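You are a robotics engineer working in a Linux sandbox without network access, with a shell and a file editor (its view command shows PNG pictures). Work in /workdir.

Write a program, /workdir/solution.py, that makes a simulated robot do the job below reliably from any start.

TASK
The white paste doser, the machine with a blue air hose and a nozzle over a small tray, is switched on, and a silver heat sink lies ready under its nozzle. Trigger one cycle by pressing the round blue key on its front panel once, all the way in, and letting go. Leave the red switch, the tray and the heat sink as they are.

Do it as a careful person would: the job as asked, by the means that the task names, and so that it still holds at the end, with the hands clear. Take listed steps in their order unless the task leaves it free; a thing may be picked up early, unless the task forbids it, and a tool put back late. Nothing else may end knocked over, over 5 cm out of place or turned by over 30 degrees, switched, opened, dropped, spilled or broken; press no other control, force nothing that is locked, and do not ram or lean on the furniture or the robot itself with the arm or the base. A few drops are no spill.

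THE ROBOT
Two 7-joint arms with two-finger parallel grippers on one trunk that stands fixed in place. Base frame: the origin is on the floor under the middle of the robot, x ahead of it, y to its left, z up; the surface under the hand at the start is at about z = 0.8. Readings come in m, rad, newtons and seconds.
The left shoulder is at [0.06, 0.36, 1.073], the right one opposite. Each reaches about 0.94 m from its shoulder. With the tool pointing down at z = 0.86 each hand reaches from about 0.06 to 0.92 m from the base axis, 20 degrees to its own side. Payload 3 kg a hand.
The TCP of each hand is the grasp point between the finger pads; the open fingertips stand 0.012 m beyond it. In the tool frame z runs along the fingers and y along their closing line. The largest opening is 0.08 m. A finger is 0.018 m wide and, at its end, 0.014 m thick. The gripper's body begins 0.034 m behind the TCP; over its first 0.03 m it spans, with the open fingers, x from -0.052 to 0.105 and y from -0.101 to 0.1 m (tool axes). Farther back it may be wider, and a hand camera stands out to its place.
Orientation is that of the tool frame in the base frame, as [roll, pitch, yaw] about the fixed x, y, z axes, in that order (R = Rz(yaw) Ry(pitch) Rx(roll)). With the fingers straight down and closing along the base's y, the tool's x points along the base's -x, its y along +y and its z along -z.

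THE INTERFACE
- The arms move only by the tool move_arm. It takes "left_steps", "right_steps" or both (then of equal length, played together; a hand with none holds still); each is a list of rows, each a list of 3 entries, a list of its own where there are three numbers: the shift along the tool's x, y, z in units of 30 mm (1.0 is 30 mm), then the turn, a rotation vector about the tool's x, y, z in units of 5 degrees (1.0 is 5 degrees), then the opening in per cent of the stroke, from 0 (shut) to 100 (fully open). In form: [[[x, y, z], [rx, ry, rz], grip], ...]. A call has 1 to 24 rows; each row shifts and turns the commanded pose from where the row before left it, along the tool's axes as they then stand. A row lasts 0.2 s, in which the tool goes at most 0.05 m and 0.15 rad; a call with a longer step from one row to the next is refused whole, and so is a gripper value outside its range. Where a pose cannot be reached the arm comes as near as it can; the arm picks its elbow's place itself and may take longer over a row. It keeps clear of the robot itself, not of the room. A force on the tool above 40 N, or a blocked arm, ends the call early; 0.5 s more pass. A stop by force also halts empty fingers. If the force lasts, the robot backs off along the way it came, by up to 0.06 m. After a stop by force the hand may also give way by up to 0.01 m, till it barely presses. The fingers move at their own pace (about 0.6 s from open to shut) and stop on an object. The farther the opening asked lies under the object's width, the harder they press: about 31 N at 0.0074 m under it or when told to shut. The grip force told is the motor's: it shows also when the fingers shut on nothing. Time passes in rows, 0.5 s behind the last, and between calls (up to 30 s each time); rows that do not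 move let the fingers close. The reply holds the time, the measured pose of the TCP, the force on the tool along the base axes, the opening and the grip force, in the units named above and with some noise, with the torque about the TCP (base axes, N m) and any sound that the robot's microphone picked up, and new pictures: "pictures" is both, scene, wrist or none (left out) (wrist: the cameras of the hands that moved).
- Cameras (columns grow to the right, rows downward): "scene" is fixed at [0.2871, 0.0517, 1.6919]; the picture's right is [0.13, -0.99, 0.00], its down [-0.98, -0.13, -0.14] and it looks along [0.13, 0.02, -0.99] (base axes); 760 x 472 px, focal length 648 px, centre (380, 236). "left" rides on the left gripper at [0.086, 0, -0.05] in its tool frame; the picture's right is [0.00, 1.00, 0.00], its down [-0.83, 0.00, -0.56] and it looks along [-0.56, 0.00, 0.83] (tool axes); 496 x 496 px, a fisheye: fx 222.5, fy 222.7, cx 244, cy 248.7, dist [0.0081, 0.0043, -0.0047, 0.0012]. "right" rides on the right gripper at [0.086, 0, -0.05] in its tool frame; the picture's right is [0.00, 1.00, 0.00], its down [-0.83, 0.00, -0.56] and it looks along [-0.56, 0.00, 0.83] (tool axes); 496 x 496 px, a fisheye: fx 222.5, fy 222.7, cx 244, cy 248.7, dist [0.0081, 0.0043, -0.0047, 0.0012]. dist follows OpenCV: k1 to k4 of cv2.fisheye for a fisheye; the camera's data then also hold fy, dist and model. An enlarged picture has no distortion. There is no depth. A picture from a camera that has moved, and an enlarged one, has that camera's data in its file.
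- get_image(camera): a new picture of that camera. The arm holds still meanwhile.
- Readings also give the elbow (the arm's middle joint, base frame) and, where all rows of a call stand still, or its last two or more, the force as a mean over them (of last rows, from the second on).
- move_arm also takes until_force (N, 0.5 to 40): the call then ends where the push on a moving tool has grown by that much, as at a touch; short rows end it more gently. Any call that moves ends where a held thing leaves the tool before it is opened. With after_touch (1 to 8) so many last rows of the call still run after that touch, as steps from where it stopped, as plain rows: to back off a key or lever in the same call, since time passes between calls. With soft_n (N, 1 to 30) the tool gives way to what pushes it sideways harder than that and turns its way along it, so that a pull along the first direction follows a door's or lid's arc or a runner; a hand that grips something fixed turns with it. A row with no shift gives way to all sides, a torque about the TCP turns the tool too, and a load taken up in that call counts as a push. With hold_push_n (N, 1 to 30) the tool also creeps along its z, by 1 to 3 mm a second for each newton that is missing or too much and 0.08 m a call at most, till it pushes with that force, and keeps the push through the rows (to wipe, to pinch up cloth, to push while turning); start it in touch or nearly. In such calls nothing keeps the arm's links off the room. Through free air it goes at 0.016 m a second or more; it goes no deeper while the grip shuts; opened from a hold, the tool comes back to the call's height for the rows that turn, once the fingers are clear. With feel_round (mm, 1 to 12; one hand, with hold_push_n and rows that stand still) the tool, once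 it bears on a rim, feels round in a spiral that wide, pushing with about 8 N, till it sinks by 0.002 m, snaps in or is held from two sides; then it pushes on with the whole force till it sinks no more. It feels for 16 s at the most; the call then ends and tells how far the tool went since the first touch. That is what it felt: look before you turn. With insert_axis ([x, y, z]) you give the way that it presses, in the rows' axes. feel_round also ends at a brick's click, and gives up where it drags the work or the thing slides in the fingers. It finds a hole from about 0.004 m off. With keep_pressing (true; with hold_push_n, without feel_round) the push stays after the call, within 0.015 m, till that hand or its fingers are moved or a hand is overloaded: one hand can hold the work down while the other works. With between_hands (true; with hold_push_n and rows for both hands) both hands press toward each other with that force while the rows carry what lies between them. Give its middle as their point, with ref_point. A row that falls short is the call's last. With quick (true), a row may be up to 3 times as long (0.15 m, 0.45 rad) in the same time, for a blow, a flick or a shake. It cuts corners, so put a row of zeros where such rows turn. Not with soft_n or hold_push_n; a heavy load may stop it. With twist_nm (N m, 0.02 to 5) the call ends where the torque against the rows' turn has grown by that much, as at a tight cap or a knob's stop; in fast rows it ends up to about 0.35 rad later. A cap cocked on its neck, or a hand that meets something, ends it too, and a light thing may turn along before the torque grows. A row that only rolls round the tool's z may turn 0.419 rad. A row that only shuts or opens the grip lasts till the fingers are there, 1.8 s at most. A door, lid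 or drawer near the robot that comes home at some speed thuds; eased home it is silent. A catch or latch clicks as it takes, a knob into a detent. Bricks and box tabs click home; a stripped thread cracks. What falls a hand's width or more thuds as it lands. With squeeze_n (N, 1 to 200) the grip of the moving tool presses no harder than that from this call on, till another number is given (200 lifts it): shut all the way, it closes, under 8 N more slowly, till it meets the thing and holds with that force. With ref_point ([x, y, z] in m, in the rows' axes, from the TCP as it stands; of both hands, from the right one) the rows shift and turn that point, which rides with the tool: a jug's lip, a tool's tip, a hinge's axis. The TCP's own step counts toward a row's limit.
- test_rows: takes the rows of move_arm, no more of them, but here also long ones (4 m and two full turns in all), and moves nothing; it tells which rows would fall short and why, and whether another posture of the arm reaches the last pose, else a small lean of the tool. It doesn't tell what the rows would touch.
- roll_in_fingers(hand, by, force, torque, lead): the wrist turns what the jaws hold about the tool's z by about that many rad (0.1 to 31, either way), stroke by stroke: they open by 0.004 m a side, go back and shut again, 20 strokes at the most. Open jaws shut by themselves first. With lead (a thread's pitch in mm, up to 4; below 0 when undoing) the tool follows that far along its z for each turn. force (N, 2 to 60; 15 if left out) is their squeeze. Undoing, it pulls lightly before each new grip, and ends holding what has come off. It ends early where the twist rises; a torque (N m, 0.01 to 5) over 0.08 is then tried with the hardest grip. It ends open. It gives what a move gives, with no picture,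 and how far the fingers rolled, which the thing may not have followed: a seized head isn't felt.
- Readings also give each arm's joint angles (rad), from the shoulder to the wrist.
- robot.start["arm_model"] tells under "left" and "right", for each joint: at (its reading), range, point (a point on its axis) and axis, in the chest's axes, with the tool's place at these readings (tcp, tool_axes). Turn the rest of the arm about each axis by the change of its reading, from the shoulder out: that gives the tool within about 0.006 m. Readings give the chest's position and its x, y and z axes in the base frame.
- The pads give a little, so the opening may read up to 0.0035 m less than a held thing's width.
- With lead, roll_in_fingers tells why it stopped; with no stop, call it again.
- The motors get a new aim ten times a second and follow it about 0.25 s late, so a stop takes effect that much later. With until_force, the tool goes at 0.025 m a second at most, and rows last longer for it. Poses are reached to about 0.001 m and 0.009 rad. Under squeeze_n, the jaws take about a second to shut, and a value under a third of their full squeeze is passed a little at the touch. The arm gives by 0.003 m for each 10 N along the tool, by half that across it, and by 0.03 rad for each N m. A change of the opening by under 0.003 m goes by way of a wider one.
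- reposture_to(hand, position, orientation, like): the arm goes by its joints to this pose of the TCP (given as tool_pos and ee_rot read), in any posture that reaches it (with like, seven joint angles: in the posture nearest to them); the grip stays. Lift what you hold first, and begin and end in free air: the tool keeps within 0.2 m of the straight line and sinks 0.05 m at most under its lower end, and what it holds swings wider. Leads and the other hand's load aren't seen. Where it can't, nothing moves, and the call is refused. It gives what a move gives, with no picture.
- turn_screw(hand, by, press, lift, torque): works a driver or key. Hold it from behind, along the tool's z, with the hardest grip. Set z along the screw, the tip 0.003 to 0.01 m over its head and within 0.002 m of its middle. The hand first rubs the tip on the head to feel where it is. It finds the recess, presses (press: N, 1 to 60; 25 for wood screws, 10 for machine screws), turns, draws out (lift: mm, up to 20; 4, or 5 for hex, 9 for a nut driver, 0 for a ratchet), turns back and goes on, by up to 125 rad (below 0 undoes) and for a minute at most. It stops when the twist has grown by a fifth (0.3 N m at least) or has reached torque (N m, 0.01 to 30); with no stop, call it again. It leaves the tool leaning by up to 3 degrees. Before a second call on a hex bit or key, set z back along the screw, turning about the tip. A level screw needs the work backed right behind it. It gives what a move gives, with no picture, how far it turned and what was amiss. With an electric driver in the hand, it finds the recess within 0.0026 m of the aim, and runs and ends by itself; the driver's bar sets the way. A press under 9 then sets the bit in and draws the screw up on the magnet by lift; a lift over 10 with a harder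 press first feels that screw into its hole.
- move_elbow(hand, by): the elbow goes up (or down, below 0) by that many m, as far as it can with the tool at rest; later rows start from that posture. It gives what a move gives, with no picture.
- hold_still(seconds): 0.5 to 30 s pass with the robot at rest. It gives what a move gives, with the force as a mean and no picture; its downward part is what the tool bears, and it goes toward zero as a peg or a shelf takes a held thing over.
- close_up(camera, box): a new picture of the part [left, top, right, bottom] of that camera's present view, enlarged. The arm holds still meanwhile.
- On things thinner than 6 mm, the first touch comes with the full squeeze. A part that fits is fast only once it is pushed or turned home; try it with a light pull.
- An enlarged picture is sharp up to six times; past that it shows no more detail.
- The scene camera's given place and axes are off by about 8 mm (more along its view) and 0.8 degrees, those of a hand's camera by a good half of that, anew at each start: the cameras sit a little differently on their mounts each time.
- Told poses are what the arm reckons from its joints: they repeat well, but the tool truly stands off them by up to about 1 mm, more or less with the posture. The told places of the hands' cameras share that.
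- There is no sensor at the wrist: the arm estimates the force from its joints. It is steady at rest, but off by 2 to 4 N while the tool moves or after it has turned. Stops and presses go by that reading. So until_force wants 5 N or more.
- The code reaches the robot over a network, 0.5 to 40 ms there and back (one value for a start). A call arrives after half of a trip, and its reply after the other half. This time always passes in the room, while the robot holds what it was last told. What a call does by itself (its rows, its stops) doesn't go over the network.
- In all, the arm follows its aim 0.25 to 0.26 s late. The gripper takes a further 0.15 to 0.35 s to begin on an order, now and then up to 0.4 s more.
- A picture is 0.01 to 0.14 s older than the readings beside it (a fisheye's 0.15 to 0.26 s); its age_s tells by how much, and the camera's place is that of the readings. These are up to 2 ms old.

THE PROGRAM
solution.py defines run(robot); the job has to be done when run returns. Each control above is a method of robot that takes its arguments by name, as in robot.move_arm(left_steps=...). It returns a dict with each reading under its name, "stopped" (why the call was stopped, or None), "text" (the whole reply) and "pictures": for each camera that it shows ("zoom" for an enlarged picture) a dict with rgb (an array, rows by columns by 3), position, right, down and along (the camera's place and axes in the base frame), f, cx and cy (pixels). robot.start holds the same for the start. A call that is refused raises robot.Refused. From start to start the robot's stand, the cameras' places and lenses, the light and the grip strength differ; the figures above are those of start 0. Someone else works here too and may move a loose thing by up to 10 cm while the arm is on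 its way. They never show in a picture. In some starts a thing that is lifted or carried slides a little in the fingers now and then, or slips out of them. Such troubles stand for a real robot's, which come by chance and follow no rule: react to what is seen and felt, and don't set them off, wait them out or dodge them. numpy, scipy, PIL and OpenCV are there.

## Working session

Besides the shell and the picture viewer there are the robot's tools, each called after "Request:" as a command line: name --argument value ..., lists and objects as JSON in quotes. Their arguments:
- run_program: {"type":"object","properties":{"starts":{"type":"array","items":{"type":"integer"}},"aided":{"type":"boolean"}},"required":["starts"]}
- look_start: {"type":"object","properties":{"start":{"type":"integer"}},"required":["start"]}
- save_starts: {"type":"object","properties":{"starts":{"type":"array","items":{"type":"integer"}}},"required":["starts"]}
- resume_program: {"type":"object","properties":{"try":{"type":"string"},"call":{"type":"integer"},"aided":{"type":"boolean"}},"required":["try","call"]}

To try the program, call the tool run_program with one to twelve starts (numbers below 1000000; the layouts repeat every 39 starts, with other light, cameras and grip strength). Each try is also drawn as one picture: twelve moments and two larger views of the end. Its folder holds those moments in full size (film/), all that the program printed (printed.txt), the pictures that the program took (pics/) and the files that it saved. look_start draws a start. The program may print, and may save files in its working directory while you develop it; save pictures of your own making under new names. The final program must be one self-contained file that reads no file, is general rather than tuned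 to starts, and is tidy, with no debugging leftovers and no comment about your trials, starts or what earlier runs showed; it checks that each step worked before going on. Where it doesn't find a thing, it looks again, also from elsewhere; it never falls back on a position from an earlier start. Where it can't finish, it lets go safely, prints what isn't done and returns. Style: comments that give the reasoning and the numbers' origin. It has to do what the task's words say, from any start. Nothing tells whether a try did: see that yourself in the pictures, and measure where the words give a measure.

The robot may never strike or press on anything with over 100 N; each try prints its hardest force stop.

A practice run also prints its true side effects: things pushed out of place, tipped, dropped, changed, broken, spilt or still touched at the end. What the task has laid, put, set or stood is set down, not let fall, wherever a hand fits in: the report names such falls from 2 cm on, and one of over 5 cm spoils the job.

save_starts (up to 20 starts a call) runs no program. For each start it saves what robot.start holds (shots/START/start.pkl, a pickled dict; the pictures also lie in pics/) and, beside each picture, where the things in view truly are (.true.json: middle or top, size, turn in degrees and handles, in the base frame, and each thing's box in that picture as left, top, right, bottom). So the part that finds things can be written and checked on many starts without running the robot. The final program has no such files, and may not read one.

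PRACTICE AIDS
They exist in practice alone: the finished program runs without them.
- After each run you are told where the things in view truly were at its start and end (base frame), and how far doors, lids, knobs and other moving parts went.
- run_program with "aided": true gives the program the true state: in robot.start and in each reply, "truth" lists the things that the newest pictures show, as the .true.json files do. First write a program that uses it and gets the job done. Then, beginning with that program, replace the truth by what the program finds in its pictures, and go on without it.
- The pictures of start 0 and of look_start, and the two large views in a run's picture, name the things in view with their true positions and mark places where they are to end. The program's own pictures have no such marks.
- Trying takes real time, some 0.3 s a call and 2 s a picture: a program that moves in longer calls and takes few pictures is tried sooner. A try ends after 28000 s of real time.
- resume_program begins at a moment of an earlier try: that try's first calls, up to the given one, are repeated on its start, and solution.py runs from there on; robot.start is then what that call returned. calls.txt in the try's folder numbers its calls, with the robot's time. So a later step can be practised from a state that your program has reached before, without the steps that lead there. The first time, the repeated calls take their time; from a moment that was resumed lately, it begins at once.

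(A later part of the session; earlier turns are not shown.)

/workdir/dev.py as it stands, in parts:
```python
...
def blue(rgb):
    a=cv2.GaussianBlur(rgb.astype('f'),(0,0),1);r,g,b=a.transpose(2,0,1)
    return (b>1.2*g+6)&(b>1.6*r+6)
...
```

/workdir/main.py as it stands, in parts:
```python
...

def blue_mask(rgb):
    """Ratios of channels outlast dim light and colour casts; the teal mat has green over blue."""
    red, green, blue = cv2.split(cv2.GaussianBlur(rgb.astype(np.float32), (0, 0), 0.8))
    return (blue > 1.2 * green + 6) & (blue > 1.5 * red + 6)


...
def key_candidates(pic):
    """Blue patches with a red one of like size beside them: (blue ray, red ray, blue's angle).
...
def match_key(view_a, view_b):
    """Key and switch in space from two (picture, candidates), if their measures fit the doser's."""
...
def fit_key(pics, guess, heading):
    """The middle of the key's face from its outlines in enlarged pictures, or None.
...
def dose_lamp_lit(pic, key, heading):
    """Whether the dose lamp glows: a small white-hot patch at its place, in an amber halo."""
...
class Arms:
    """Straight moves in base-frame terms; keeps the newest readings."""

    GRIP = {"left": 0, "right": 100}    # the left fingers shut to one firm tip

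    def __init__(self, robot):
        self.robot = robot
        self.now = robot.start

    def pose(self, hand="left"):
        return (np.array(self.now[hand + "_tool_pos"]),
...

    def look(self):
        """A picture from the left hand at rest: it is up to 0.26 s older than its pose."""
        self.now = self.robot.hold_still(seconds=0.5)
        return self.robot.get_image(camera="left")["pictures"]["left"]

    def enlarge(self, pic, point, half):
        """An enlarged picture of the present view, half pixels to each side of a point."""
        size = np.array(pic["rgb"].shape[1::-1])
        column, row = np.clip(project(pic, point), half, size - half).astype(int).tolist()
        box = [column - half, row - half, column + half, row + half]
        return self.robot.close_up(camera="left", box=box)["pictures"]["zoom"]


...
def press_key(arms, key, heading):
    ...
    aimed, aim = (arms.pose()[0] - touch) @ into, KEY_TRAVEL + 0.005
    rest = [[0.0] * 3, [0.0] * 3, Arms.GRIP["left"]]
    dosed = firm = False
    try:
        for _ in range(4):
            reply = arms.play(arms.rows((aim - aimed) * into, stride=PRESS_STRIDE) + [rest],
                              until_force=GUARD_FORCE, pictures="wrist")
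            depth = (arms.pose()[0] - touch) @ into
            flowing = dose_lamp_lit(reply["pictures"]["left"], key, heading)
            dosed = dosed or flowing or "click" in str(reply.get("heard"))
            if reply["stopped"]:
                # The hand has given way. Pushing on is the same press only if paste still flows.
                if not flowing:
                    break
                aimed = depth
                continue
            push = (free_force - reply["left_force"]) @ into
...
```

```bash
cd /workdir && cp main.py main_v3.py && python3 - <<'EOF'
s=open('main.py').read()
def rep(a,b):
    global s
    assert s.count(a)==1,a
    s=s.replace(a,b)
rep('''def blue_mask(rgb):
    """Ratios of channels outlast dim light and colour casts; the teal mat has green over blue."""
''','''def white_gains(rgb):
    """Channel gains that undo a colour cast: the light things in view (hand, doser) are grey."""
    lightness = rgb.min(axis=2)
    # The hand's own body fills a sixth of its picture; the very lightest pixels may be clipped.
    low, high = np.percentile(lightness, [85, 97])
    white = rgb[(lightness >= low) & (lightness <= high)].mean(axis=0) + 1.0
    return white[1] / white


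def blue_mask(rgb):
    """Ratios of channels outlast dim light; the teal mat has more green than blue."""
''')
rep('''        self.now = robot.start
''','''        self.now = robot.start
        self.gains = np.ones(3)
''')
rep('''"""Straight moves in base-frame terms; keeps the newest readings."""''','''"""Straight moves in base-frame terms, and pictures; keeps the newest readings."""''')
rep('''    def look(self):
''','''    def balanced(self, pic):
        return dict(pic, rgb=np.clip(pic["rgb"] * self.gains, 0, 255).astype(np.uint8))

    def look(self):
''')
rep('''        return self.robot.get_image(camera="left")["pictures"]["left"]
''','''        pic = self.robot.get_image(camera="left")["pictures"]["left"]
        self.gains = white_gains(pic["rgb"])
        return self.balanced(pic)
''')
rep('''        return self.robot.close_up(camera="left", box=box)["pictures"]["zoom"]
''','''        return self.balanced(self.robot.close_up(camera="left", box=box)["pictures"]["zoom"])
''')
rep('''dose_lamp_lit(reply["pictures"]["left"], key, heading)''','''dose_lamp_lit(arms.balanced(reply["pictures"]["left"]), key, heading)''')
open('main.py','w').write(s)
EOF
awk 'length>100' main.py
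cat > cast2.py <<'EOF'
import glob,json,cv2,numpy as np,collections
from main import *
def load(f):
    p=json.load(open(f[:-3]+'json'));p={k:(np.array(v) if isinstance(v,list) else v) for k,v in p.items()};p['rgb']=cv2.imread(f)[...,::-1].copy();return p
mul=lambda p,g:dict(p,rgb=np.clip(p['rgb']*g,0,255).astype('u1'))
C=collections.defaultdict(lambda:np.zeros(5,int));E=[]
for d in glob.glob('runs/01[456]_*')+glob.glob('runs/023_*'):
    L=[load(f) for f in sorted(glob.glob(d+'/pics/*left.png'))];Z=[load(f) for f in sorted(glob.glob(d+'/pics/*zoom.png'))][::2]
    k0=match_key(*[(p,key_candidates(p)) for p in L[1:3]])[0];f0=fit_key(Z,k0,0.);g0=white_gains(L[3]['rgb'])
    for t in [None,(0.7,1.2),(0.6,1.3),(1.3,0.72)]:
        g=np.ones(3) if t is None else np.array([t[0],1,t[1]])*g0
        A=[mul(p,g) for p in L];G=[white_gains(p['rgb']) for p in A];G[-2]=G[-3];B=[mul(p,x) for p,x in zip(A,G)]
        m=match_key(*[(p,key_candidates(p)) for p in B[1:3]]);f=fit_key([mul(mul(z,g),x) for z,x in zip(Z,G[4:7])],k0,0.)
        C[t]+=[1,m is not None,f is not None,dose_lamp_lit(B[-2],f0,0.),not dose_lamp_lit(B[-1],f0,0.)]
        if f is not None:E.append(np.linalg.norm(f-f0))
print({k:v.tolist() for k,v in C.items()},'max fit change mm',round(max(E)*1e3,2))
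EOF
python3 cast2.py
```

```text
{None: [42, 42, 42, 41, 42], (0.7, 1.2): [42, 42, 42, 41, 42], (0.6, 1.3): [42, 42, 40, 41, 42], (1.3, 0.72): [42, 42, 42, 35, 42]} max fit change mm 0.39
```

```bash
cd /workdir && cp main.py solution.py && python3 -c "import solution" && grep -cE "pickle|open\(|truth|hook|wrapper" solution.py
```

```text
0
```

Request:
run_program --starts '[214514,253538,292517,331503,370515,409522,448537,487501,526528,565530,604510,643527]'

```text
start 214514: the program ran to its end; ended at 41 s after 40 calls; force stops 0; side effects: none; picture: runs/024_start214514/film.png
truly, at the start (base frame, m): paste doser dose key middle [0.834, -0.015, 0.848], slid to -0.0 (shut 0.0, open 0.005); transistor module middle [0.66, -0.26, 0.813], turned -87.0 degrees; press-fit header middle [0.678, 0.319, 0.825], slid to 0.0 (shut 0.0, open 0.005); bobbin middle [0.67, -0.38, 0.817], turned -84.0 degrees; header card middle [0.66, 0.36, 0.814], turned -93.0 degrees; paste doser slide tray middle [0.926, 0.04, 0.897], slid to 0.0 (shut 0.0, open 0.16); paste doser power switch middle [0.833, -0.063, 0.85], turned to 7.0 degrees (shut -7.0, open 7.0); heat sink middle [0.96, 0.04, 0.915], turned 90.0 degrees; coil winder zero key middle [0.834, -0.52, 0.86], slid to -0.0 (shut 0.0, open 0.005); coil winder spindle middle [0.92, -0.46, 0.939], turned to -0.0 degrees (shut 0.0, open 360.0); wiping cloth middle [0.673, -0.602, 0.801], its own corners [[0.577, -0.517, 0.803], [0.587, -0.693, 0.801], [0.764, -0.684, 0.801], [0.754, -0.508, 0.801]], 100% lying open
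truly, at the end (base frame, m): paste doser dose key middle [0.834, -0.015, 0.848], slid to -0.0 (shut 0.0, open 0.005); paste doser power switch middle [0.833, -0.063, 0.85], turned to 7.0 degrees (shut -7.0, open 7.0); paste doser slide tray middle [0.926, 0.04, 0.897], slid to 0.0 (shut 0.0, open 0.16); transistor module middle [0.66, -0.26, 0.813], turned -87.0 degrees; heat sink middle [0.96, 0.04, 0.915], turned 90.0 degrees; bobbin middle [0.67, -0.38, 0.817], turned -84.0 degrees; press-fit header middle [0.678, 0.319, 0.825], slid to 0.0 (shut 0.0, open 0.005); header card middle [0.66, 0.36, 0.814], turned -93.0 degrees
truly, parts that move: paste doser dose key slides from 0 (shut) to 5 (open) mm: -0 at the start, -0 to 5 on the way, -0 at the end; press-fit header slides from 0 (shut) to 5 (open) mm: 0 at the start, 0 to 0 on the way, 0 at the end; paste doser slide tray slides from 0 (shut) to 160 (open) mm: 0 at the start, 0 to 0 on the way, 0 at the end; paste doser power switch turns from -7 (shut) to 7 (open) degrees: 7 at the start, 7 to 7 on the way, 7 at the end; coil winder zero key slides from 0 (shut) to 5 (open) mm: -0 at the start, -0 to -0 on the way, -0 at the end; coil winder spindle turns from 0 (shut) to 360 (open) degrees: -0 at the start, -0 to -0 on the way, -0 at the end; coil winder spool turntable turns from 0 (shut) to 360 (open) degrees: 0 at the start, 0 to 0 on the way, 0 at the end
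Done: the blue key was pressed once, to its stop, and let go.

start 253538: the program ran to its end; ended at 39 s after 40 calls; force stops 0; side effects: none; picture: runs/024_start253538/film.png
truly, at the start (base frame, m): paste doser dose key middle [0.834, -0.015, 0.848], slid to -0.0 (shut 0.0, open 0.005); transistor module middle [0.66, -0.26, 0.813], turned -87.0 degrees; bobbin middle [0.67, -0.38, 0.817], turned -84.0 degrees; press-fit header middle [0.678, 0.319, 0.825], slid to 0.0 (shut 0.0, open 0.005); header card middle [0.66, 0.36, 0.814], turned -93.0 degrees; paste doser power switch middle [0.833, -0.063, 0.85], turned to 7.0 degrees (shut -7.0, open 7.0); wiping cloth middle [0.673, -0.602, 0.801], its own corners [[0.577, -0.517, 0.803], [0.587, -0.694, 0.801], [0.764, -0.685, 0.801], [0.754, -0.508, 0.801]], 100% lying open
truly, at the end (base frame, m): paste doser dose key middle [0.834, -0.015, 0.848], slid to -0.0 (shut 0.0, open 0.005); paste doser power switch middle [0.833, -0.063, 0.85], turned to 7.0 degrees (shut -7.0, open 7.0); paste doser slide tray middle [0.926, 0.04, 0.897], slid to 0.0 (shut 0.0, open 0.16); transistor module middle [0.66, -0.26, 0.813], turned -87.0 degrees; heat sink middle [0.96, 0.04, 0.915], turned 90.0 degrees; bobbin middle [0.67, -0.38, 0.817], turned -84.0 degrees; press-fit header middle [0.678, 0.319, 0.825], slid to 0.0 (shut 0.0, open 0.005); header card middle [0.66, 0.36, 0.814], turned -93.0 degrees
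truly, parts that move: paste doser dose key slides from 0 (shut) to 5 (open) mm: -0 at the start, -0 to 5 on the way, -0 at the end; press-fit header slides from 0 (shut) to 5 (open) mm: 0 at the start, 0 to 0 on the way, 0 at the end; paste doser power switch turns from -7 (shut) to 7 (open) degrees: 7 at the start, 7 to 7 on the way, 7 at the end; paste doser slide tray slides from 0 (shut) to 160 (open) mm: 0 at the start, 0 to 0 on the way, 0 at the end; coil winder spindle turns from 0 (shut) to 360 (open) degrees: -0 at the start, -0 to -0 on the way, -0 at the end; coil winder spool turntable turns from 0 (shut) to 360 (open) degrees: 0 at the start, 0 to 0 on the way, 0 at the end; coil winder zero key slides from 0 (shut) to 5 (open) mm: -0 at the start, -0 to -0 on the way, -0 at the end
Done: the blue key was pressed once, to its stop, and let go.

start 292517: the program ran to its end; ended at 38 s after 40 calls; force stops 0; side effects: none; picture: runs/024_start292517/film.png
truly, at the start (base frame, m): paste doser dose key middle [0.534, -0.015, 0.848], slid to -0.0 (shut 0.0, open 0.005); arbor press lever middle [0.627, 0.501, 1.178], turned to -0.0 degrees (shut 0.0, open 75.0); coil winder spindle middle [0.62, -0.46, 0.939], turned to -0.0 degrees (shut 0.0, open 360.0); heat sink middle [0.66, 0.04, 0.915], turned 90.0 degrees; copper wire spool middle [0.718, -0.394, 0.957], turned -90.0 degrees; transistor module middle [0.36, -0.26, 0.813], turned -87.0 degrees; paste doser slide tray middle [0.626, 0.04, 0.897], slid to 0.0 (shut 0.0, open 0.16); coil winder spool turntable middle [0.718, -0.394, 0.936], turned to 0.0 degrees (shut 0.0, open 360.0); paste doser power switch middle [0.533, -0.063, 0.85], turned to 7.0 degrees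 (shut -7.0, open 7.0); bobbin middle [0.37, -0.38, 0.817], turned -84.0 degrees; press-fit header middle [0.378, 0.319, 0.825], slid to 0.0 (shut 0.0, open 0.005); arbor press ram middle [0.63, 0.62, 1.007], slid to -0.0 (shut 0.0, open 0.055); header card middle [0.36, 0.36, 0.814], turned -93.0 degrees; coil winder zero key middle [0.534, -0.52, 0.86], slid to -0.0 (shut 0.0, open 0.005); arbor press slide tray middle [0.601, 0.62, 0.877], slid to 0.0 (shut 0.0, open 0.17); coil winder crank middle [0.64, -0.607, 0.949], turned to -0.0 degrees (shut 0.0, open 360.0)
truly, at the end (base frame, m): paste doser dose key middle [0.534, -0.015, 0.848], slid to -0.0 (shut 0.0, open 0.005); paste doser power switch middle [0.533, -0.063, 0.85], turned to 7.0 degrees (shut -7.0, open 7.0); paste doser slide tray middle [0.626, 0.04, 0.897], slid to 0.0 (shut 0.0, open 0.16); transistor module middle [0.36, -0.26, 0.813], turned -87.0 degrees; coil winder spindle middle [0.62, -0.46, 0.939], turned to -0.0 degrees (shut 0.0, open 360.0); heat sink middle [0.66, 0.04, 0.915], turned 90.0 degrees; bobbin middle [0.37, -0.38, 0.817], turned -84.0 degrees; coil winder zero key middle [0.534, -0.52, 0.86], slid to -0.0 (shut 0.0, open 0.005); copper wire spool middle [0.718, -0.394, 0.957], turned -90.0 degrees; coil winder crank middle [0.64, -0.607, 0.949], turned to -0.0 degrees (shut 0.0, open 360.0); coil winder spool turntable middle [0.718, -0.394, 0.936], turned to 0.0 degrees (shut 0.0, open 360.0); wiping cloth middle [0.373, -0.602, 0.801], its own corners [[0.277, -0.517, 0.803], [0.287, -0.693, 0.801], [0.464, -0.685, 0.801], [0.454, -0.508, 0.801]], 100% lying open; press-fit header middle [0.378, 0.319, 0.825], slid to 0.0 (shut 0.0, open 0.005); header card middle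 [0.36, 0.36, 0.814], turned -93.0 degrees
truly, parts that move: paste doser dose key slides from 0 (shut) to 5 (open) mm: -0 at the start, -0 to 5 on the way, -0 at the end; arbor press lever turns from 0 (shut) to 75 (open) degrees: -0 at the start, -0 to -0 on the way, -0 at the end; coil winder spindle turns from 0 (shut) to 360 (open) degrees: -0 at the start, -0 to -0 on the way, -0 at the end; paste doser slide tray slides from 0 (shut) to 160 (open) mm: 0 at the start, 0 to 0 on the way, 0 at the end; coil winder spool turntable turns from 0 (shut) to 360 (open) degrees: 0 at the start, 0 to 0 on the way, 0 at the end; paste doser power switch turns from -7 (shut) to 7 (open) degrees: 7 at the start, 7 to 7 on the way, 7 at the end; press-fit header slides from 0 (shut) to 5 (open) mm: 0 at the start, 0 to 0 on the way, 0 at the end; arbor press ram slides from 0 (shut) to 55 (open) mm: -0 at the start, -0 to -0 on the way, -0 at the end
Done: the blue key was pressed once, to its stop, and let go.

start 331503: the program ran to its end; ended at 43 s after 40 calls; force stops 0; side effects: none; picture: runs/024_start331503/film.png
truly, at the start (base frame, m): paste doser dose key middle [0.584, 0.085, 0.848], slid to -0.0 (shut 0.0, open 0.005); paste doser power switch middle [0.583, 0.037, 0.85], turned to 7.0 degrees (shut -7.0, open 7.0); transistor module middle [0.41, -0.16, 0.813], turned -87.0 degrees; press-fit header middle [0.428, 0.419, 0.825], slid to 0.0 (shut 0.0, open 0.005); header card middle [0.41, 0.46, 0.814], turned -93.0 degrees; bobbin middle [0.42, -0.28, 0.817], turned -84.0 degrees; paste doser slide tray middle [0.676, 0.14, 0.897], slid to 0.0 (shut 0.0, open 0.16); coil winder spindle middle [0.67, -0.36, 0.939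], turned to -0.0 degrees (shut 0.0, open 360.0); copper wire spool middle [0.768, -0.294, 0.957], turned -90.0 degrees; heat sink middle [0.71, 0.14, 0.915], turned 90.0 degrees; coil winder spool turntable middle [0.768, -0.294, 0.936], turned to 0.0 degrees (shut 0.0, open 360.0); coil winder zero key middle [0.584, -0.42, 0.86], slid to -0.0 (shut 0.0, open 0.005); arbor press ram middle [0.68, 0.72, 1.007], slid to -0.0 (shut 0.0, open 0.055)
truly, at the end (base frame, m): paste doser dose key middle [0.584, 0.085, 0.848], slid to -0.0 (shut 0.0, open 0.005); paste doser power switch middle [0.583, 0.037, 0.85], turned to 7.0 degrees (shut -7.0, open 7.0); paste doser slide tray middle [0.676, 0.14, 0.897], slid to 0.0 (shut 0.0, open 0.16); transistor module middle [0.41, -0.16, 0.813], turned -87.0 degrees; heat sink middle [0.71, 0.14, 0.915], turned 90.0 degrees; coil winder zero key middle [0.584, -0.42, 0.86], slid to -0.0 (shut 0.0, open 0.005); bobbin middle [0.42, -0.28, 0.817], turned -84.0 degrees; coil winder spindle middle [0.67, -0.36, 0.939], turned to -0.0 degrees (shut 0.0, open 360.0); wiping cloth middle [0.423, -0.502, 0.801], its own corners [[0.327, -0.417, 0.803], [0.337, -0.594, 0.801], [0.514, -0.585, 0.801], [0.504, -0.408, 0.801]], 100% lying open; coil winder crank middle [0.69, -0.508, 0.949], turned to -0.0 degrees (shut 0.0, open 360.0); press-fit header middle [0.428, 0.419, 0.825], slid to 0.0 (shut 0.0, open 0.005); copper wire spool middle [0.768, -0.294, 0.957], turned -90.0 degrees; coil winder spool turntable middle [0.768, -0.294, 0.936], turned to 0.0 degrees (shut 0.0, open 360.0); header card middle [0.41, 0.46, 0.814], turned -93.0 degrees
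truly, parts that move: paste doser dose key slides from 0 (shut) to 5 (open) mm: -0 at the start, -0 to 5 on the way, -0 at the end; paste doser power switch turns from -7 (shut) to 7 (open) degrees: 7 at the start, 7 to 7 on the way, 7 at the end; press-fit header slides from 0 (shut) to 5 (open) mm: 0 at the start, 0 to 0 on the way, 0 at the end; paste doser slide tray slides from 0 (shut) to 160 (open) mm: 0 at the start, 0 to 0 on the way, 0 at the end; coil winder spindle turns from 0 (shut) to 360 (open) degrees: -0 at the start, -0 to -0 on the way, -0 at the end; coil winder spool turntable turns from 0 (shut) to 360 (open) degrees: 0 at the start, 0 to 0 on the way, 0 at the end; coil winder zero key slides from 0 (shut) to 5 (open) mm: -0 at the start, -0 to -0 on the way, -0 at the end; arbor press ram slides from 0 (shut) to 55 (open) mm: -0 at the start, -0 to -0 on the way, -0 at the end
Done: the blue key was pressed once, to its stop, and let go.

start 370515: the program ran to its end; ended at 42 s after 40 calls; force stops 0; side effects: none; picture: runs/024_start370515/film.png
truly, at the start (base frame, m): paste doser dose key middle [0.584, 0.085, 0.848], slid to -0.0 (shut 0.0, open 0.005); copper wire spool middle [0.768, -0.294, 0.957], turned -90.0 degrees; coil winder spindle middle [0.67, -0.36, 0.939], turned to -0.0 degrees (shut 0.0, open 360.0); coil winder spool turntable middle [0.768, -0.294, 0.936], turned to 0.0 degrees (shut 0.0, open 360.0); press-fit header middle [0.428, 0.419, 0.825], slid to 0.0 (shut 0.0, open 0.005); paste doser slide tray middle [0.676, 0.14, 0.897], slid to 0.0 (shut 0.0, open 0.16); heat sink middle [0.71, 0.14, 0.915], turned 90.0 degrees; header card middle [0.41, 0.46, 0.814], turned -93.0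 degrees; coil winder zero key middle [0.584, -0.42, 0.86], slid to -0.0 (shut 0.0, open 0.005); paste doser power switch middle [0.583, 0.037, 0.85], turned to 7.0 degrees (shut -7.0, open 7.0); transistor module middle [0.41, -0.16, 0.813], turned -87.0 degrees; bobbin middle [0.42, -0.28, 0.817], turned -84.0 degrees; coil winder crank middle [0.69, -0.508, 0.949], turned to -0.0 degrees (shut 0.0, open 360.0); arbor press ram middle [0.68, 0.72, 1.007], slid to -0.0 (shut 0.0, open 0.055); arbor press slide tray middle [0.652, 0.72, 0.877], slid to 0.0 (shut 0.0, open 0.17); wiping cloth middle [0.423, -0.502, 0.801], its own corners [[0.327, -0.417, 0.803], [0.337, -0.594, 0.801], [0.514, -0.585, 0.801], [0.504, -0.408, 0.801]], 100% lying open
truly, at the end (base frame, m): paste doser dose key middle [0.584, 0.085, 0.848], slid to -0.0 (shut 0.0, open 0.005); paste doser power switch middle [0.583, 0.037, 0.85], turned to 7.0 degrees (shut -7.0, open 7.0); paste doser slide tray middle [0.676, 0.14, 0.897], slid to 0.0 (shut 0.0, open 0.16); transistor module middle [0.41, -0.16, 0.813], turned -87.0 degrees; heat sink middle [0.71, 0.14, 0.915], turned 90.0 degrees; coil winder zero key middle [0.584, -0.42, 0.86], slid to -0.0 (shut 0.0, open 0.005); bobbin middle [0.42, -0.28, 0.817], turned -84.0 degrees; coil winder spindle middle [0.67, -0.36, 0.939], turned to -0.0 degrees (shut 0.0, open 360.0); wiping cloth middle [0.423, -0.502, 0.801], its own corners [[0.327, -0.417, 0.803], [0.337, -0.594, 0.801], [0.514, -0.585, 0.801], [0.504, -0.408, 0.801]], 100% lying open; coil winder crank middle [0.69, -0.508, 0.949], turned to -0.0 degrees (shut 0.0, open 360.0); press-fit header middle [0.428, 0.419, 0.825], slid to 0.0 (shut 0.0, open 0.005); copper wire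 spool middle [0.768, -0.294, 0.957], turned -90.0 degrees; coil winder spool turntable middle [0.768, -0.294, 0.936], turned to 0.0 degrees (shut 0.0, open 360.0); header card middle [0.41, 0.46, 0.814], turned -93.0 degrees
truly, parts that move: paste doser dose key slides from 0 (shut) to 5 (open) mm: -0 at the start, -0 to 5 on the way, -0 at the end; coil winder spindle turns from 0 (shut) to 360 (open) degrees: -0 at the start, -0 to -0 on the way, -0 at the end; coil winder spool turntable turns from 0 (shut) to 360 (open) degrees: 0 at the start, 0 to 0 on the way, 0 at the end; press-fit header slides from 0 (shut) to 5 (open) mm: 0 at the start, 0 to 0 on the way, 0 at the end; paste doser slide tray slides from 0 (shut) to 160 (open) mm: 0 at the start, 0 to 0 on the way, 0 at the end; coil winder zero key slides from 0 (shut) to 5 (open) mm: -0 at the start, -0 to -0 on the way, -0 at the end; paste doser power switch turns from -7 (shut) to 7 (open) degrees: 7 at the start, 7 to 7 on the way, 7 at the end; coil winder crank turns from 0 (shut) to 360 (open) degrees: -0 at the start, -0 to -0 on the way, -0 at the end
Done: the blue key was pressed once, to its stop, and let go.

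start 409522: the program ran to its end; ended at 38 s after 40 calls; force stops 0; side effects: none; picture: runs/024_start409522/film.png
truly, at the start (base frame, m): paste doser dose key middle [0.584, 0.035, 0.848], slid to -0.0 (shut 0.0, open 0.005); coil winder spindle middle [0.67, -0.41, 0.939], turned to -0.0 degrees (shut 0.0, open 360.0); copper wire spool middle [0.768, -0.344, 0.957], turned -90.0 degrees; coil winder spool turntable middle [0.768, -0.344, 0.936], turned to 0.0 degrees (shut 0.0, open 360.0); press-fit header middle [0.428, 0.369, 0.825], slid to 0.0 (shut 0.0, open 0.005); header card middle [0.41, 0.41, 0.814], turned -93.0 degrees; coil winder zero key middle [0.584, -0.47, 0.86], slid to -0.0 (shut 0.0, open 0.005); bobbin middle [0.42, -0.33, 0.817], turned -84.0 degrees; transistor module middle [0.41, -0.21, 0.813], turned -87.0 degrees; paste doser power switch middle [0.583, -0.013, 0.85], turned to 7.0 degrees (shut -7.0, open 7.0); paste doser slide tray middle [0.676, 0.09, 0.897], slid to 0.0 (shut 0.0, open 0.16); coil winder crank middle [0.69, -0.557, 0.949], turned to -0.0 degrees (shut 0.0, open 360.0); heat sink middle [0.71, 0.09, 0.915], turned 90.0 degrees; wiping cloth middle [0.423, -0.552, 0.801], its own corners [[0.327, -0.467, 0.803], [0.337, -0.643, 0.801], [0.514, -0.634, 0.801], [0.504, -0.458, 0.801]], 100% lying open; arbor press ram middle [0.68, 0.67, 1.007], slid to -0.0 (shut 0.0, open 0.055); arbor press slide tray middle [0.651, 0.67, 0.877], slid to 0.0 (shut 0.0, open 0.17)
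truly, at the end (base frame, m): paste doser dose key middle [0.584, 0.035, 0.848], slid to -0.0 (shut 0.0, open 0.005); paste doser power switch middle [0.583, -0.013, 0.85], turned to 7.0 degrees (shut -7.0, open 7.0); paste doser slide tray middle [0.676, 0.09, 0.897], slid to 0.0 (shut 0.0, open 0.16); transistor module middle [0.41, -0.21, 0.813], turned -87.0 degrees; heat sink middle [0.71, 0.09, 0.915], turned 90.0 degrees; bobbin middle [0.42, -0.33, 0.817], turned -84.0 degrees; coil winder spindle middle [0.67, -0.41, 0.939], turned to -0.0 degrees (shut 0.0, open 360.0); coil winder zero key middle [0.584, -0.47, 0.86], slid to -0.0 (shut 0.0, open 0.005); wiping cloth middle [0.423, -0.552, 0.801], its own corners [[0.327, -0.467, 0.803], [0.337, -0.643, 0.801], [0.514, -0.634, 0.801], [0.504, -0.458, 0.801]], 100% lying open; coil winder crank middle [0.69, -0.557, 0.949], turned to -0.0 degrees (shut 0.0, open 360.0); press-fit header middle [0.428, 0.369, 0.825], slid to 0.0 (shut 0.0, open 0.005); copper wire spool middle [0.768, -0.344, 0.957], turned -90.0 degrees; coil winder spool turntable middle [0.768, -0.344, 0.936], turned to 0.0 degrees (shut 0.0, open 360.0); header card middle [0.41, 0.41, 0.814], turned -93.0 degrees
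truly, parts that move: paste doser dose key slides from 0 (shut) to 5 (open) mm: -0 at the start, -0 to 5 on the way, -0 at the end; coil winder spindle turns from 0 (shut) to 360 (open) degrees: -0 at the start, -0 to -0 on the way, -0 at the end; coil winder spool turntable turns from 0 (shut) to 360 (open) degrees: 0 at the start, 0 to 0 on the way, 0 at the end; press-fit header slides from 0 (shut) to 5 (open) mm: 0 at the start, 0 to 0 on the way, 0 at the end; coil winder zero key slides from 0 (shut) to 5 (open) mm: -0 at the start, -0 to -0 on the way, -0 at the end; paste doser power switch turns from -7 (shut) to 7 (open) degrees: 7 at the start, 7 to 7 on the way, 7 at the end; paste doser slide tray slides from 0 (shut) to 160 (open) mm: 0 at the start, 0 to 0 on the way, 0 at the end; coil winder crank turns from 0 (shut) to 360 (open) degrees: -0 at the start, -0 to -0 on the way, -0 at the end
Done: the blue key was pressed once, to its stop, and let go.

start 448537: the program ran to its end; ended at 40 s after 40 calls; force stops 0; side effects: none; picture: runs/024_start448537/film.png
truly, at the start (base frame, m): paste doser dose key middle [0.834, -0.015, 0.848], slid to -0.0 (shut 0.0, open 0.005); transistor module middle [0.66, -0.26, 0.813], turned -87.0 degrees; press-fit header middle [0.678, 0.319, 0.825], slid to 0.0 (shut 0.0, open 0.005); header card middle [0.66, 0.36, 0.814], turned -93.0 degrees; bobbin middle [0.67, -0.38, 0.817], turned -84.0 degrees; paste doser power switch middle [0.833, -0.063, 0.85], turned to 7.0 degrees (shut -7.0, open 7.0)
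truly, at the end (base frame, m): paste doser dose key middle [0.834, -0.015, 0.848], slid to -0.0 (shut 0.0, open 0.005); paste doser power switch middle [0.833, -0.063, 0.85], turned to 7.0 degrees (shut -7.0, open 7.0); paste doser slide tray middle [0.926, 0.04, 0.897], slid to 0.0 (shut 0.0, open 0.16); transistor module middle [0.66, -0.26, 0.813], turned -87.0 degrees; heat sink middle [0.96, 0.04, 0.915], turned 90.0 degrees; bobbin middle [0.67, -0.38, 0.817], turned -84.0 degrees; press-fit header middle [0.678, 0.319, 0.825], slid to 0.0 (shut 0.0, open 0.005); header card middle [0.66, 0.36, 0.814], turned -93.0 degrees
truly, parts that move: paste doser dose key slides from 0 (shut) to 5 (open) mm: -0 at the start, -0 to 5 on the way, -0 at the end; press-fit header slides from 0 (shut) to 5 (open) mm: 0 at the start, 0 to 0 on the way, 0 at the end; paste doser power switch turns from -7 (shut) to 7 (open) degrees: 7 at the start, 7 to 7 on the way, 7 at the end; paste doser slide tray slides from 0 (shut) to 160 (open) mm: 0 at the start, 0 to 0 on the way, 0 at the end; coil winder spindle turns from 0 (shut) to 360 (open) degrees: -0 at the start, -0 to -0 on the way, -0 at the end; coil winder spool turntable turns from 0 (shut) to 360 (open) degrees: 0 at the start, 0 to 0 on the way, 0 at the end; coil winder zero key slides from 0 (shut) to 5 (open) mm: -0 at the start, -0 to -0 on the way, -0 at the end
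Done: the blue key was pressed once, to its stop, and let go.

start 487501: the program ran to its end; ended at 40 s after 40 calls; force stops 0; side effects: none; picture: runs/024_start487501/film.png
truly, at the start (base frame, m): paste doser dose key middle [0.534, 0.035, 0.848], slid to -0.0 (shut 0.0, open 0.005); paste doser slide tray middle [0.626, 0.09, 0.897], slid to 0.0 (shut 0.0, open 0.16); heat sink middle [0.66, 0.09, 0.915], turned 90.0 degrees; copper wire spool middle [0.718, -0.344, 0.957], turned -90.0 degrees; coil winder spool turntable middle [0.718, -0.344, 0.936], turned to 0.0 degrees (shut 0.0, open 360.0); paste doser power switch middle [0.533, -0.013, 0.85], turned to 7.0 degrees (shut -7.0, open 7.0); coil winder spindle middle [0.62, -0.41, 0.939], turned to -0.0 degrees (shut 0.0, open 360.0); press-fit header middle [0.378, 0.369, 0.825], slid to 0.0 (shut 0.0, open 0.005); header card middle [0.36, 0.41, 0.814], turned -93.0 degrees; transistor module middle [0.36, -0.21, 0.813], turned -87.0 degrees; bobbin middle [0.37, -0.33, 0.817], turned -84.0 degrees; coil winder zero key middle [0.534, -0.47, 0.86], slid to -0.0 (shut 0.0, open 0.005); arbor press ram middle [0.63, 0.67, 1.007], slid to -0.0 (shut 0.0, open 0.055); coil winder crank middle [0.64, -0.558, 0.949], turned to -0.0 degrees (shut 0.0, open 360.0); arbor press slide tray middle [0.602, 0.67, 0.877], slid to 0.0 (shut 0.0, open 0.17)
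truly, at the end (base frame, m): paste doser dose key middle [0.534, 0.035, 0.848], slid to -0.0 (shut 0.0, open 0.005); paste doser power switch middle [0.533, -0.013, 0.85], turned to 7.0 degrees (shut -7.0, open 7.0); paste doser slide tray middle [0.626, 0.09, 0.897], slid to 0.0 (shut 0.0, open 0.16); transistor module middle [0.36, -0.21, 0.813], turned -87.0 degrees; coil winder spindle middle [0.62, -0.41, 0.939], turned to -0.0 degrees (shut 0.0, open 360.0); heat sink middle [0.66, 0.09, 0.915], turned 90.0 degrees; coil winder zero key middle [0.534, -0.47, 0.86], slid to -0.0 (shut 0.0, open 0.005); bobbin middle [0.37, -0.33, 0.817], turned -84.0 degrees; coil winder crank middle [0.64, -0.558, 0.949], turned to -0.0 degrees (shut 0.0, open 360.0); wiping cloth middle [0.373, -0.552, 0.801], its own corners [[0.277, -0.467, 0.803], [0.287, -0.644, 0.801], [0.464, -0.635, 0.801], [0.454, -0.458, 0.801]], 100% lying open; copper wire spool middle [0.718, -0.344, 0.957], turned -90.0 degrees; coil winder spool turntable middle [0.718, -0.344, 0.936], turned to 0.0 degrees (shut 0.0, open 360.0); press-fit header middle [0.378, 0.369, 0.825], slid to 0.0 (shut 0.0, open 0.005); header card middle [0.36, 0.41, 0.814], turned -93.0 degrees
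truly, parts that move: paste doser dose key slides from 0 (shut) to 5 (open) mm: -0 at the start, -0 to 5 on the way, -0 at the end; paste doser slide tray slides from 0 (shut) to 160 (open) mm: 0 at the start, 0 to 0 on the way, 0 at the end; coil winder spool turntable turns from 0 (shut) to 360 (open) degrees: 0 at the start, 0 to 0 on the way, 0 at the end; paste doser power switch turns from -7 (shut) to 7 (open) degrees: 7 at the start, 7 to 7 on the way, 7 at the end; coil winder spindle turns from 0 (shut) to 360 (open) degrees: -0 at the start, -0 to -0 on the way, -0 at the end; press-fit header slides from 0 (shut) to 5 (open) mm: 0 at the start, 0 to 0 on the way, 0 at the end; coil winder zero key slides from 0 (shut) to 5 (open) mm: -0 at the start, -0 to -0 on the way, -0 at the end; arbor press ram slides from 0 (shut) to 55 (open) mm: -0 at the start, -0 to -0 on the way, -0 at the end
Done: the blue key was pressed once, to its stop, and let go.

start 526528: the program ran to its end; ended at 39 s after 40 calls; force stops 0; side effects: none; picture: runs/024_start526528/film.png
truly, at the start (base frame, m): paste doser dose key middle [0.534, -0.015, 0.848], slid to -0.0 (shut 0.0, open 0.005); copper wire spool middle [0.718, -0.394, 0.957], turned -90.0 degrees; coil winder spool turntable middle [0.718, -0.394, 0.936], turned to 0.0 degrees (shut 0.0, open 360.0); coil winder spindle middle [0.62, -0.46, 0.939], turned to -0.0 degrees (shut 0.0, open 360.0); paste doser slide tray middle [0.626, 0.04, 0.897], slid to 0.0 (shut 0.0, open 0.16); heat sink middle [0.66, 0.04, 0.915], turned 90.0 degrees; paste doser power switch middle [0.533, -0.063, 0.85], turned to 7.0 degrees (shut -7.0, open 7.0); press-fit header middle [0.378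, 0.319, 0.825], slid to 0.0 (shut 0.0, open 0.005); coil winder zero key middle [0.534, -0.52, 0.86], slid to -0.0 (shut 0.0, open 0.005); arbor press lever middle [0.627, 0.501, 1.178], turned to -0.0 degrees (shut 0.0, open 75.0); header card middle [0.36, 0.36, 0.814], turned -93.0 degrees; transistor module middle [0.36, -0.26, 0.813], turned -87.0 degrees; coil winder crank middle [0.64, -0.607, 0.949], turned to -0.0 degrees (shut 0.0, open 360.0); bobbin middle [0.37, -0.38, 0.817], turned -84.0 degrees; arbor press ram middle [0.63, 0.62, 1.007], slid to -0.0 (shut 0.0, open 0.055); arbor press slide tray middle [0.601, 0.62, 0.877], slid to 0.0 (shut 0.0, open 0.17)
truly, at the end (base frame, m): paste doser dose key middle [0.534, -0.015, 0.848], slid to -0.0 (shut 0.0, open 0.005); paste doser power switch middle [0.533, -0.063, 0.85], turned to 7.0 degrees (shut -7.0, open 7.0); paste doser slide tray middle [0.626, 0.04, 0.897], slid to 0.0 (shut 0.0, open 0.16); transistor module middle [0.36, -0.26, 0.813], turned -87.0 degrees; coil winder spindle middle [0.62, -0.46, 0.939], turned to -0.0 degrees (shut 0.0, open 360.0); heat sink middle [0.66, 0.04, 0.915], turned 90.0 degrees; bobbin middle [0.37, -0.38, 0.817], turned -84.0 degrees; coil winder zero key middle [0.534, -0.52, 0.86], slid to -0.0 (shut 0.0, open 0.005); copper wire spool middle [0.718, -0.394, 0.957], turned -90.0 degrees; coil winder crank middle [0.64, -0.607, 0.949], turned to -0.0 degrees (shut 0.0, open 360.0); coil winder spool turntable middle [0.718, -0.394, 0.936], turned to 0.0 degrees (shut 0.0, open 360.0); wiping cloth middle [0.373, -0.602, 0.801], its own corners [[0.277, -0.517, 0.803], [0.287, -0.693, 0.801], [0.464, -0.685, 0.801], [0.454, -0.508, 0.801]], 100% lying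 open; press-fit header middle [0.378, 0.319, 0.825], slid to 0.0 (shut 0.0, open 0.005); header card middle [0.36, 0.36, 0.814], turned -93.0 degrees
truly, parts that move: paste doser dose key slides from 0 (shut) to 5 (open) mm: -0 at the start, -0 to 5 on the way, -0 at the end; coil winder spool turntable turns from 0 (shut) to 360 (open) degrees: 0 at the start, 0 to 0 on the way, 0 at the end; coil winder spindle turns from 0 (shut) to 360 (open) degrees: -0 at the start, -0 to -0 on the way, -0 at the end; paste doser slide tray slides from 0 (shut) to 160 (open) mm: 0 at the start, 0 to 0 on the way, 0 at the end; paste doser power switch turns from -7 (shut) to 7 (open) degrees: 7 at the start, 7 to 7 on the way, 7 at the end; press-fit header slides from 0 (shut) to 5 (open) mm: 0 at the start, 0 to 0 on the way, 0 at the end; coil winder zero key slides from 0 (shut) to 5 (open) mm: -0 at the start, -0 to -0 on the way, -0 at the end; arbor press lever turns from 0 (shut) to 75 (open) degrees: -0 at the start, -0 to -0 on the way, -0 at the end
Done: the blue key was pressed once, to its stop, and let go.

start 565530: the program ran to its end; ended at 38 s after 40 calls; force stops 0; side effects: none; picture: runs/024_start565530/film.png
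truly, at the start (base frame, m): paste doser dose key middle [0.534, -0.015, 0.848], slid to -0.0 (shut 0.0, open 0.005); heat sink middle [0.66, 0.04, 0.915], turned 90.0 degrees; copper wire spool middle [0.718, -0.394, 0.957], turned -90.0 degrees; paste doser slide tray middle [0.626, 0.04, 0.897], slid to 0.0 (shut 0.0, open 0.16); coil winder spool turntable middle [0.718, -0.394, 0.936], turned to 0.0 degrees (shut 0.0, open 360.0); coil winder spindle middle [0.62, -0.46, 0.939], turned to -0.0 degrees (shut 0.0, open 360.0); paste doser power switch middle [0.533, -0.063, 0.85], turned to 7.0 degrees (shut -7.0, open 7.0); press-fit header middle [0.378, 0.319, 0.825], slid to 0.0 (shut 0.0, open 0.005); header card middle [0.36, 0.36, 0.814], turned -93.0 degrees; transistor module middle [0.36, -0.26, 0.813], turned -87.0 degrees; coil winder zero key middle [0.534, -0.52, 0.86], slid to -0.0 (shut 0.0, open 0.005); bobbin middle [0.37, -0.38, 0.817], turned -84.0 degrees; coil winder crank middle [0.64, -0.607, 0.949], turned to -0.0 degrees (shut 0.0, open 360.0); arbor press ram middle [0.63, 0.62, 1.007], slid to -0.0 (shut 0.0, open 0.055); arbor press slide tray middle [0.601, 0.62, 0.877], slid to 0.0 (shut 0.0, open 0.17)
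truly, at the end (base frame, m): paste doser dose key middle [0.534, -0.015, 0.848], slid to -0.0 (shut 0.0, open 0.005); paste doser power switch middle [0.533, -0.063, 0.85], turned to 7.0 degrees (shut -7.0, open 7.0); paste doser slide tray middle [0.626, 0.04, 0.897], slid to 0.0 (shut 0.0, open 0.16); transistor module middle [0.36, -0.26, 0.813], turned -87.0 degrees; coil winder spindle middle [0.62, -0.46, 0.939], turned to -0.0 degrees (shut 0.0, open 360.0); heat sink middle [0.66, 0.04, 0.915], turned 90.0 degrees; bobbin middle [0.37, -0.38, 0.817], turned -84.0 degrees; coil winder zero key middle [0.534, -0.52, 0.86], slid to -0.0 (shut 0.0, open 0.005); copper wire spool middle [0.718, -0.394, 0.957], turned -90.0 degrees; coil winder crank middle [0.64, -0.607, 0.949], turned to -0.0 degrees (shut 0.0, open 360.0); coil winder spool turntable middle [0.718, -0.394, 0.936], turned to 0.0 degrees (shut 0.0, open 360.0); wiping cloth middle [0.373, -0.602, 0.801], its own corners [[0.277, -0.517, 0.803], [0.287, -0.693, 0.801], [0.464, -0.685, 0.801], [0.454, -0.508, 0.801]], 100% lying open; press-fit header middle [0.378, 0.319, 0.825], slid to 0.0 (shut 0.0, open 0.005); header card middle [0.36, 0.36, 0.814], turned -93.0 degrees
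truly, parts that move: paste doser dose key slides from 0 (shut) to 5 (open) mm: -0 at the start, -0 to 5 on the way, -0 at the end; paste doser slide tray slides from 0 (shut) to 160 (open) mm: 0 at the start, 0 to 0 on the way, 0 at the end; coil winder spool turntable turns from 0 (shut) to 360 (open) degrees: 0 at the start, 0 to 0 on the way, 0 at the end; coil winder spindle turns from 0 (shut) to 360 (open) degrees: -0 at the start, -0 to -0 on the way, -0 at the end; paste doser power switch turns from -7 (shut) to 7 (open) degrees: 7 at the start, 7 to 7 on the way, 7 at the end; press-fit header slides from 0 (shut) to 5 (open) mm: 0 at the start, 0 to 0 on the way, 0 at the end; coil winder zero key slides from 0 (shut) to 5 (open) mm: -0 at the start, -0 to -0 on the way, -0 at the end; coil winder crank turns from 0 (shut) to 360 (open) degrees: -0 at the start, -0 to -0 on the way, -0 at the end
Done: the blue key was pressed once, to its stop, and let go.

start 604510: the program ran to its end; ended at 41 s after 40 calls; force stops 0; side effects: none; picture: runs/024_start604510/film.png
truly, at the start (base frame, m): paste doser dose key middle [0.534, 0.035, 0.848], slid to -0.0 (shut 0.0, open 0.005); copper wire spool middle [0.718, -0.344, 0.957], turned -90.0 degrees; coil winder spool turntable middle [0.718, -0.344, 0.936], turned to 0.0 degrees (shut 0.0, open 360.0); coil winder spindle middle [0.62, -0.41, 0.939], turned to -0.0 degrees (shut 0.0, open 360.0); paste doser slide tray middle [0.626, 0.09, 0.897], slid to 0.0 (shut 0.0, open 0.16); heat sink middle [0.66, 0.09, 0.915], turned 90.0 degrees; press-fit header middle [0.378, 0.369, 0.825], slid to 0.0 (shut 0.0, open 0.005); coil winder zero key middle [0.534, -0.47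, 0.86], slid to -0.0 (shut 0.0, open 0.005); header card middle [0.36, 0.41, 0.814], turned -93.0 degrees; paste doser power switch middle [0.533, -0.013, 0.85], turned to 7.0 degrees (shut -7.0, open 7.0); coil winder crank middle [0.64, -0.557, 0.949], turned to -0.0 degrees (shut 0.0, open 360.0); bobbin middle [0.37, -0.33, 0.817], turned -84.0 degrees; transistor module middle [0.36, -0.21, 0.813], turned -87.0 degrees; arbor press ram middle [0.63, 0.67, 1.007], slid to -0.0 (shut 0.0, open 0.055); arbor press slide tray middle [0.601, 0.67, 0.877], slid to 0.0 (shut 0.0, open 0.17)
truly, at the end (base frame, m): paste doser dose key middle [0.534, 0.035, 0.848], slid to -0.0 (shut 0.0, open 0.005); paste doser power switch middle [0.533, -0.013, 0.85], turned to 7.0 degrees (shut -7.0, open 7.0); paste doser slide tray middle [0.626, 0.09, 0.897], slid to 0.0 (shut 0.0, open 0.16); transistor module middle [0.36, -0.21, 0.813], turned -87.0 degrees; coil winder spindle middle [0.62, -0.41, 0.939], turned to -0.0 degrees (shut 0.0, open 360.0); heat sink middle [0.66, 0.09, 0.915], turned 90.0 degrees; coil winder zero key middle [0.534, -0.47, 0.86], slid to -0.0 (shut 0.0, open 0.005); bobbin middle [0.37, -0.33, 0.817], turned -84.0 degrees; coil winder crank middle [0.64, -0.557, 0.949], turned to -0.0 degrees (shut 0.0, open 360.0); wiping cloth middle [0.373, -0.552, 0.801], its own corners [[0.277, -0.467, 0.803], [0.287, -0.643, 0.801], [0.464, -0.635, 0.801], [0.454, -0.458, 0.801]], 100% lying open; copper wire spool middle [0.718, -0.344, 0.957], turned -90.0 degrees; coil winder spool turntable middle [0.718, -0.344, 0.936], turned to 0.0 degrees (shut 0.0, open 360.0); press-fit header middle [0.378, 0.369, 0.825], slid to 0.0 (shut 0.0, open 0.005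); header card middle [0.36, 0.41, 0.814], turned -93.0 degrees
truly, parts that move: paste doser dose key slides from 0 (shut) to 5 (open) mm: -0 at the start, -0 to 5 on the way, -0 at the end; coil winder spool turntable turns from 0 (shut) to 360 (open) degrees: 0 at the start, 0 to 0 on the way, 0 at the end; coil winder spindle turns from 0 (shut) to 360 (open) degrees: -0 at the start, -0 to -0 on the way, -0 at the end; paste doser slide tray slides from 0 (shut) to 160 (open) mm: 0 at the start, 0 to 0 on the way, 0 at the end; press-fit header slides from 0 (shut) to 5 (open) mm: 0 at the start, 0 to 0 on the way, 0 at the end; coil winder zero key slides from 0 (shut) to 5 (open) mm: -0 at the start, -0 to -0 on the way, -0 at the end; paste doser power switch turns from -7 (shut) to 7 (open) degrees: 7 at the start, 7 to 7 on the way, 7 at the end; coil winder crank turns from 0 (shut) to 360 (open) degrees: -0 at the start, -0 to -0 on the way, -0 at the end
Done: the blue key was pressed once, to its stop, and let go.

start 643527: the program ran to its end; ended at 40 s after 40 calls; force stops 0; side effects: none; picture: runs/024_start643527/film.png
truly, at the start (base frame, m): paste doser dose key middle [0.584, 0.035, 0.848], slid to -0.0 (shut 0.0, open 0.005); paste doser power switch middle [0.583, -0.013, 0.85], turned to 7.0 degrees (shut -7.0, open 7.0); press-fit header middle [0.428, 0.369, 0.825], slid to 0.0 (shut 0.0, open 0.005); transistor module middle [0.41, -0.21, 0.813], turned -87.0 degrees; header card middle [0.41, 0.41, 0.814], turned -93.0 degrees; coil winder spindle middle [0.67, -0.41, 0.939], turned to -0.0 degrees (shut 0.0, open 360.0); copper wire spool middle [0.768, -0.344, 0.957], turned -90.0 degrees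; bobbin middle [0.42, -0.33, 0.817], turned -84.0 degrees; coil winder spool turntable middle [0.768, -0.344, 0.936], turned to 0.0 degrees (shut 0.0, open 360.0); paste doser slide tray middle [0.676, 0.09, 0.897], slid to 0.0 (shut 0.0, open 0.16); heat sink middle [0.71, 0.09, 0.915], turned 90.0 degrees; coil winder zero key middle [0.584, -0.47, 0.86], slid to -0.0 (shut 0.0, open 0.005); arbor press ram middle [0.68, 0.67, 1.007], slid to -0.0 (shut 0.0, open 0.055); arbor press slide tray middle [0.651, 0.67, 0.877], slid to 0.0 (shut 0.0, open 0.17); coil winder crank middle [0.69, -0.557, 0.949], turned to -0.0 degrees (shut 0.0, open 360.0)
truly, at the end (base frame, m): paste doser dose key middle [0.584, 0.035, 0.848], slid to -0.0 (shut 0.0, open 0.005); paste doser power switch middle [0.583, -0.013, 0.85], turned to 7.0 degrees (shut -7.0, open 7.0); paste doser slide tray middle [0.676, 0.09, 0.897], slid to 0.0 (shut 0.0, open 0.16); transistor module middle [0.41, -0.21, 0.813], turned -87.0 degrees; heat sink middle [0.71, 0.09, 0.915], turned 90.0 degrees; bobbin middle [0.42, -0.33, 0.817], turned -84.0 degrees; coil winder spindle middle [0.67, -0.41, 0.939], turned to -0.0 degrees (shut 0.0, open 360.0); coil winder zero key middle [0.584, -0.47, 0.86], slid to -0.0 (shut 0.0, open 0.005); wiping cloth middle [0.423, -0.552, 0.801], its own corners [[0.327, -0.467, 0.803], [0.337, -0.643, 0.801], [0.514, -0.634, 0.801], [0.504, -0.458, 0.801]], 100% lying open; coil winder crank middle [0.69, -0.557, 0.949], turned to -0.0 degrees (shut 0.0, open 360.0); press-fit header middle [0.428, 0.369, 0.825], slid to 0.0 (shut 0.0, open 0.005); copper wire spool middle [0.768, -0.344, 0.957], turned -90.0 degrees; coil winder spool turntable middle [0.768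, -0.344, 0.936], turned to 0.0 degrees (shut 0.0, open 360.0); header card middle [0.41, 0.41, 0.814], turned -93.0 degrees
truly, parts that move: paste doser dose key slides from 0 (shut) to 5 (open) mm: -0 at the start, -0 to 5 on the way, -0 at the end; paste doser power switch turns from -7 (shut) to 7 (open) degrees: 7 at the start, 7 to 7 on the way, 7 at the end; press-fit header slides from 0 (shut) to 5 (open) mm: 0 at the start, 0 to 0 on the way, 0 at the end; coil winder spindle turns from 0 (shut) to 360 (open) degrees: -0 at the start, -0 to -0 on the way, -0 at the end; coil winder spool turntable turns from 0 (shut) to 360 (open) degrees: 0 at the start, 0 to 0 on the way, 0 at the end; paste doser slide tray slides from 0 (shut) to 160 (open) mm: 0 at the start, 0 to 0 on the way, 0 at the end; coil winder zero key slides from 0 (shut) to 5 (open) mm: -0 at the start, -0 to -0 on the way, -0 at the end; arbor press ram slides from 0 (shut) to 55 (open) mm: -0 at the start, -0 to -0 on the way, -0 at the end
Done: the blue key was pressed once, to its stop, and let go.
```

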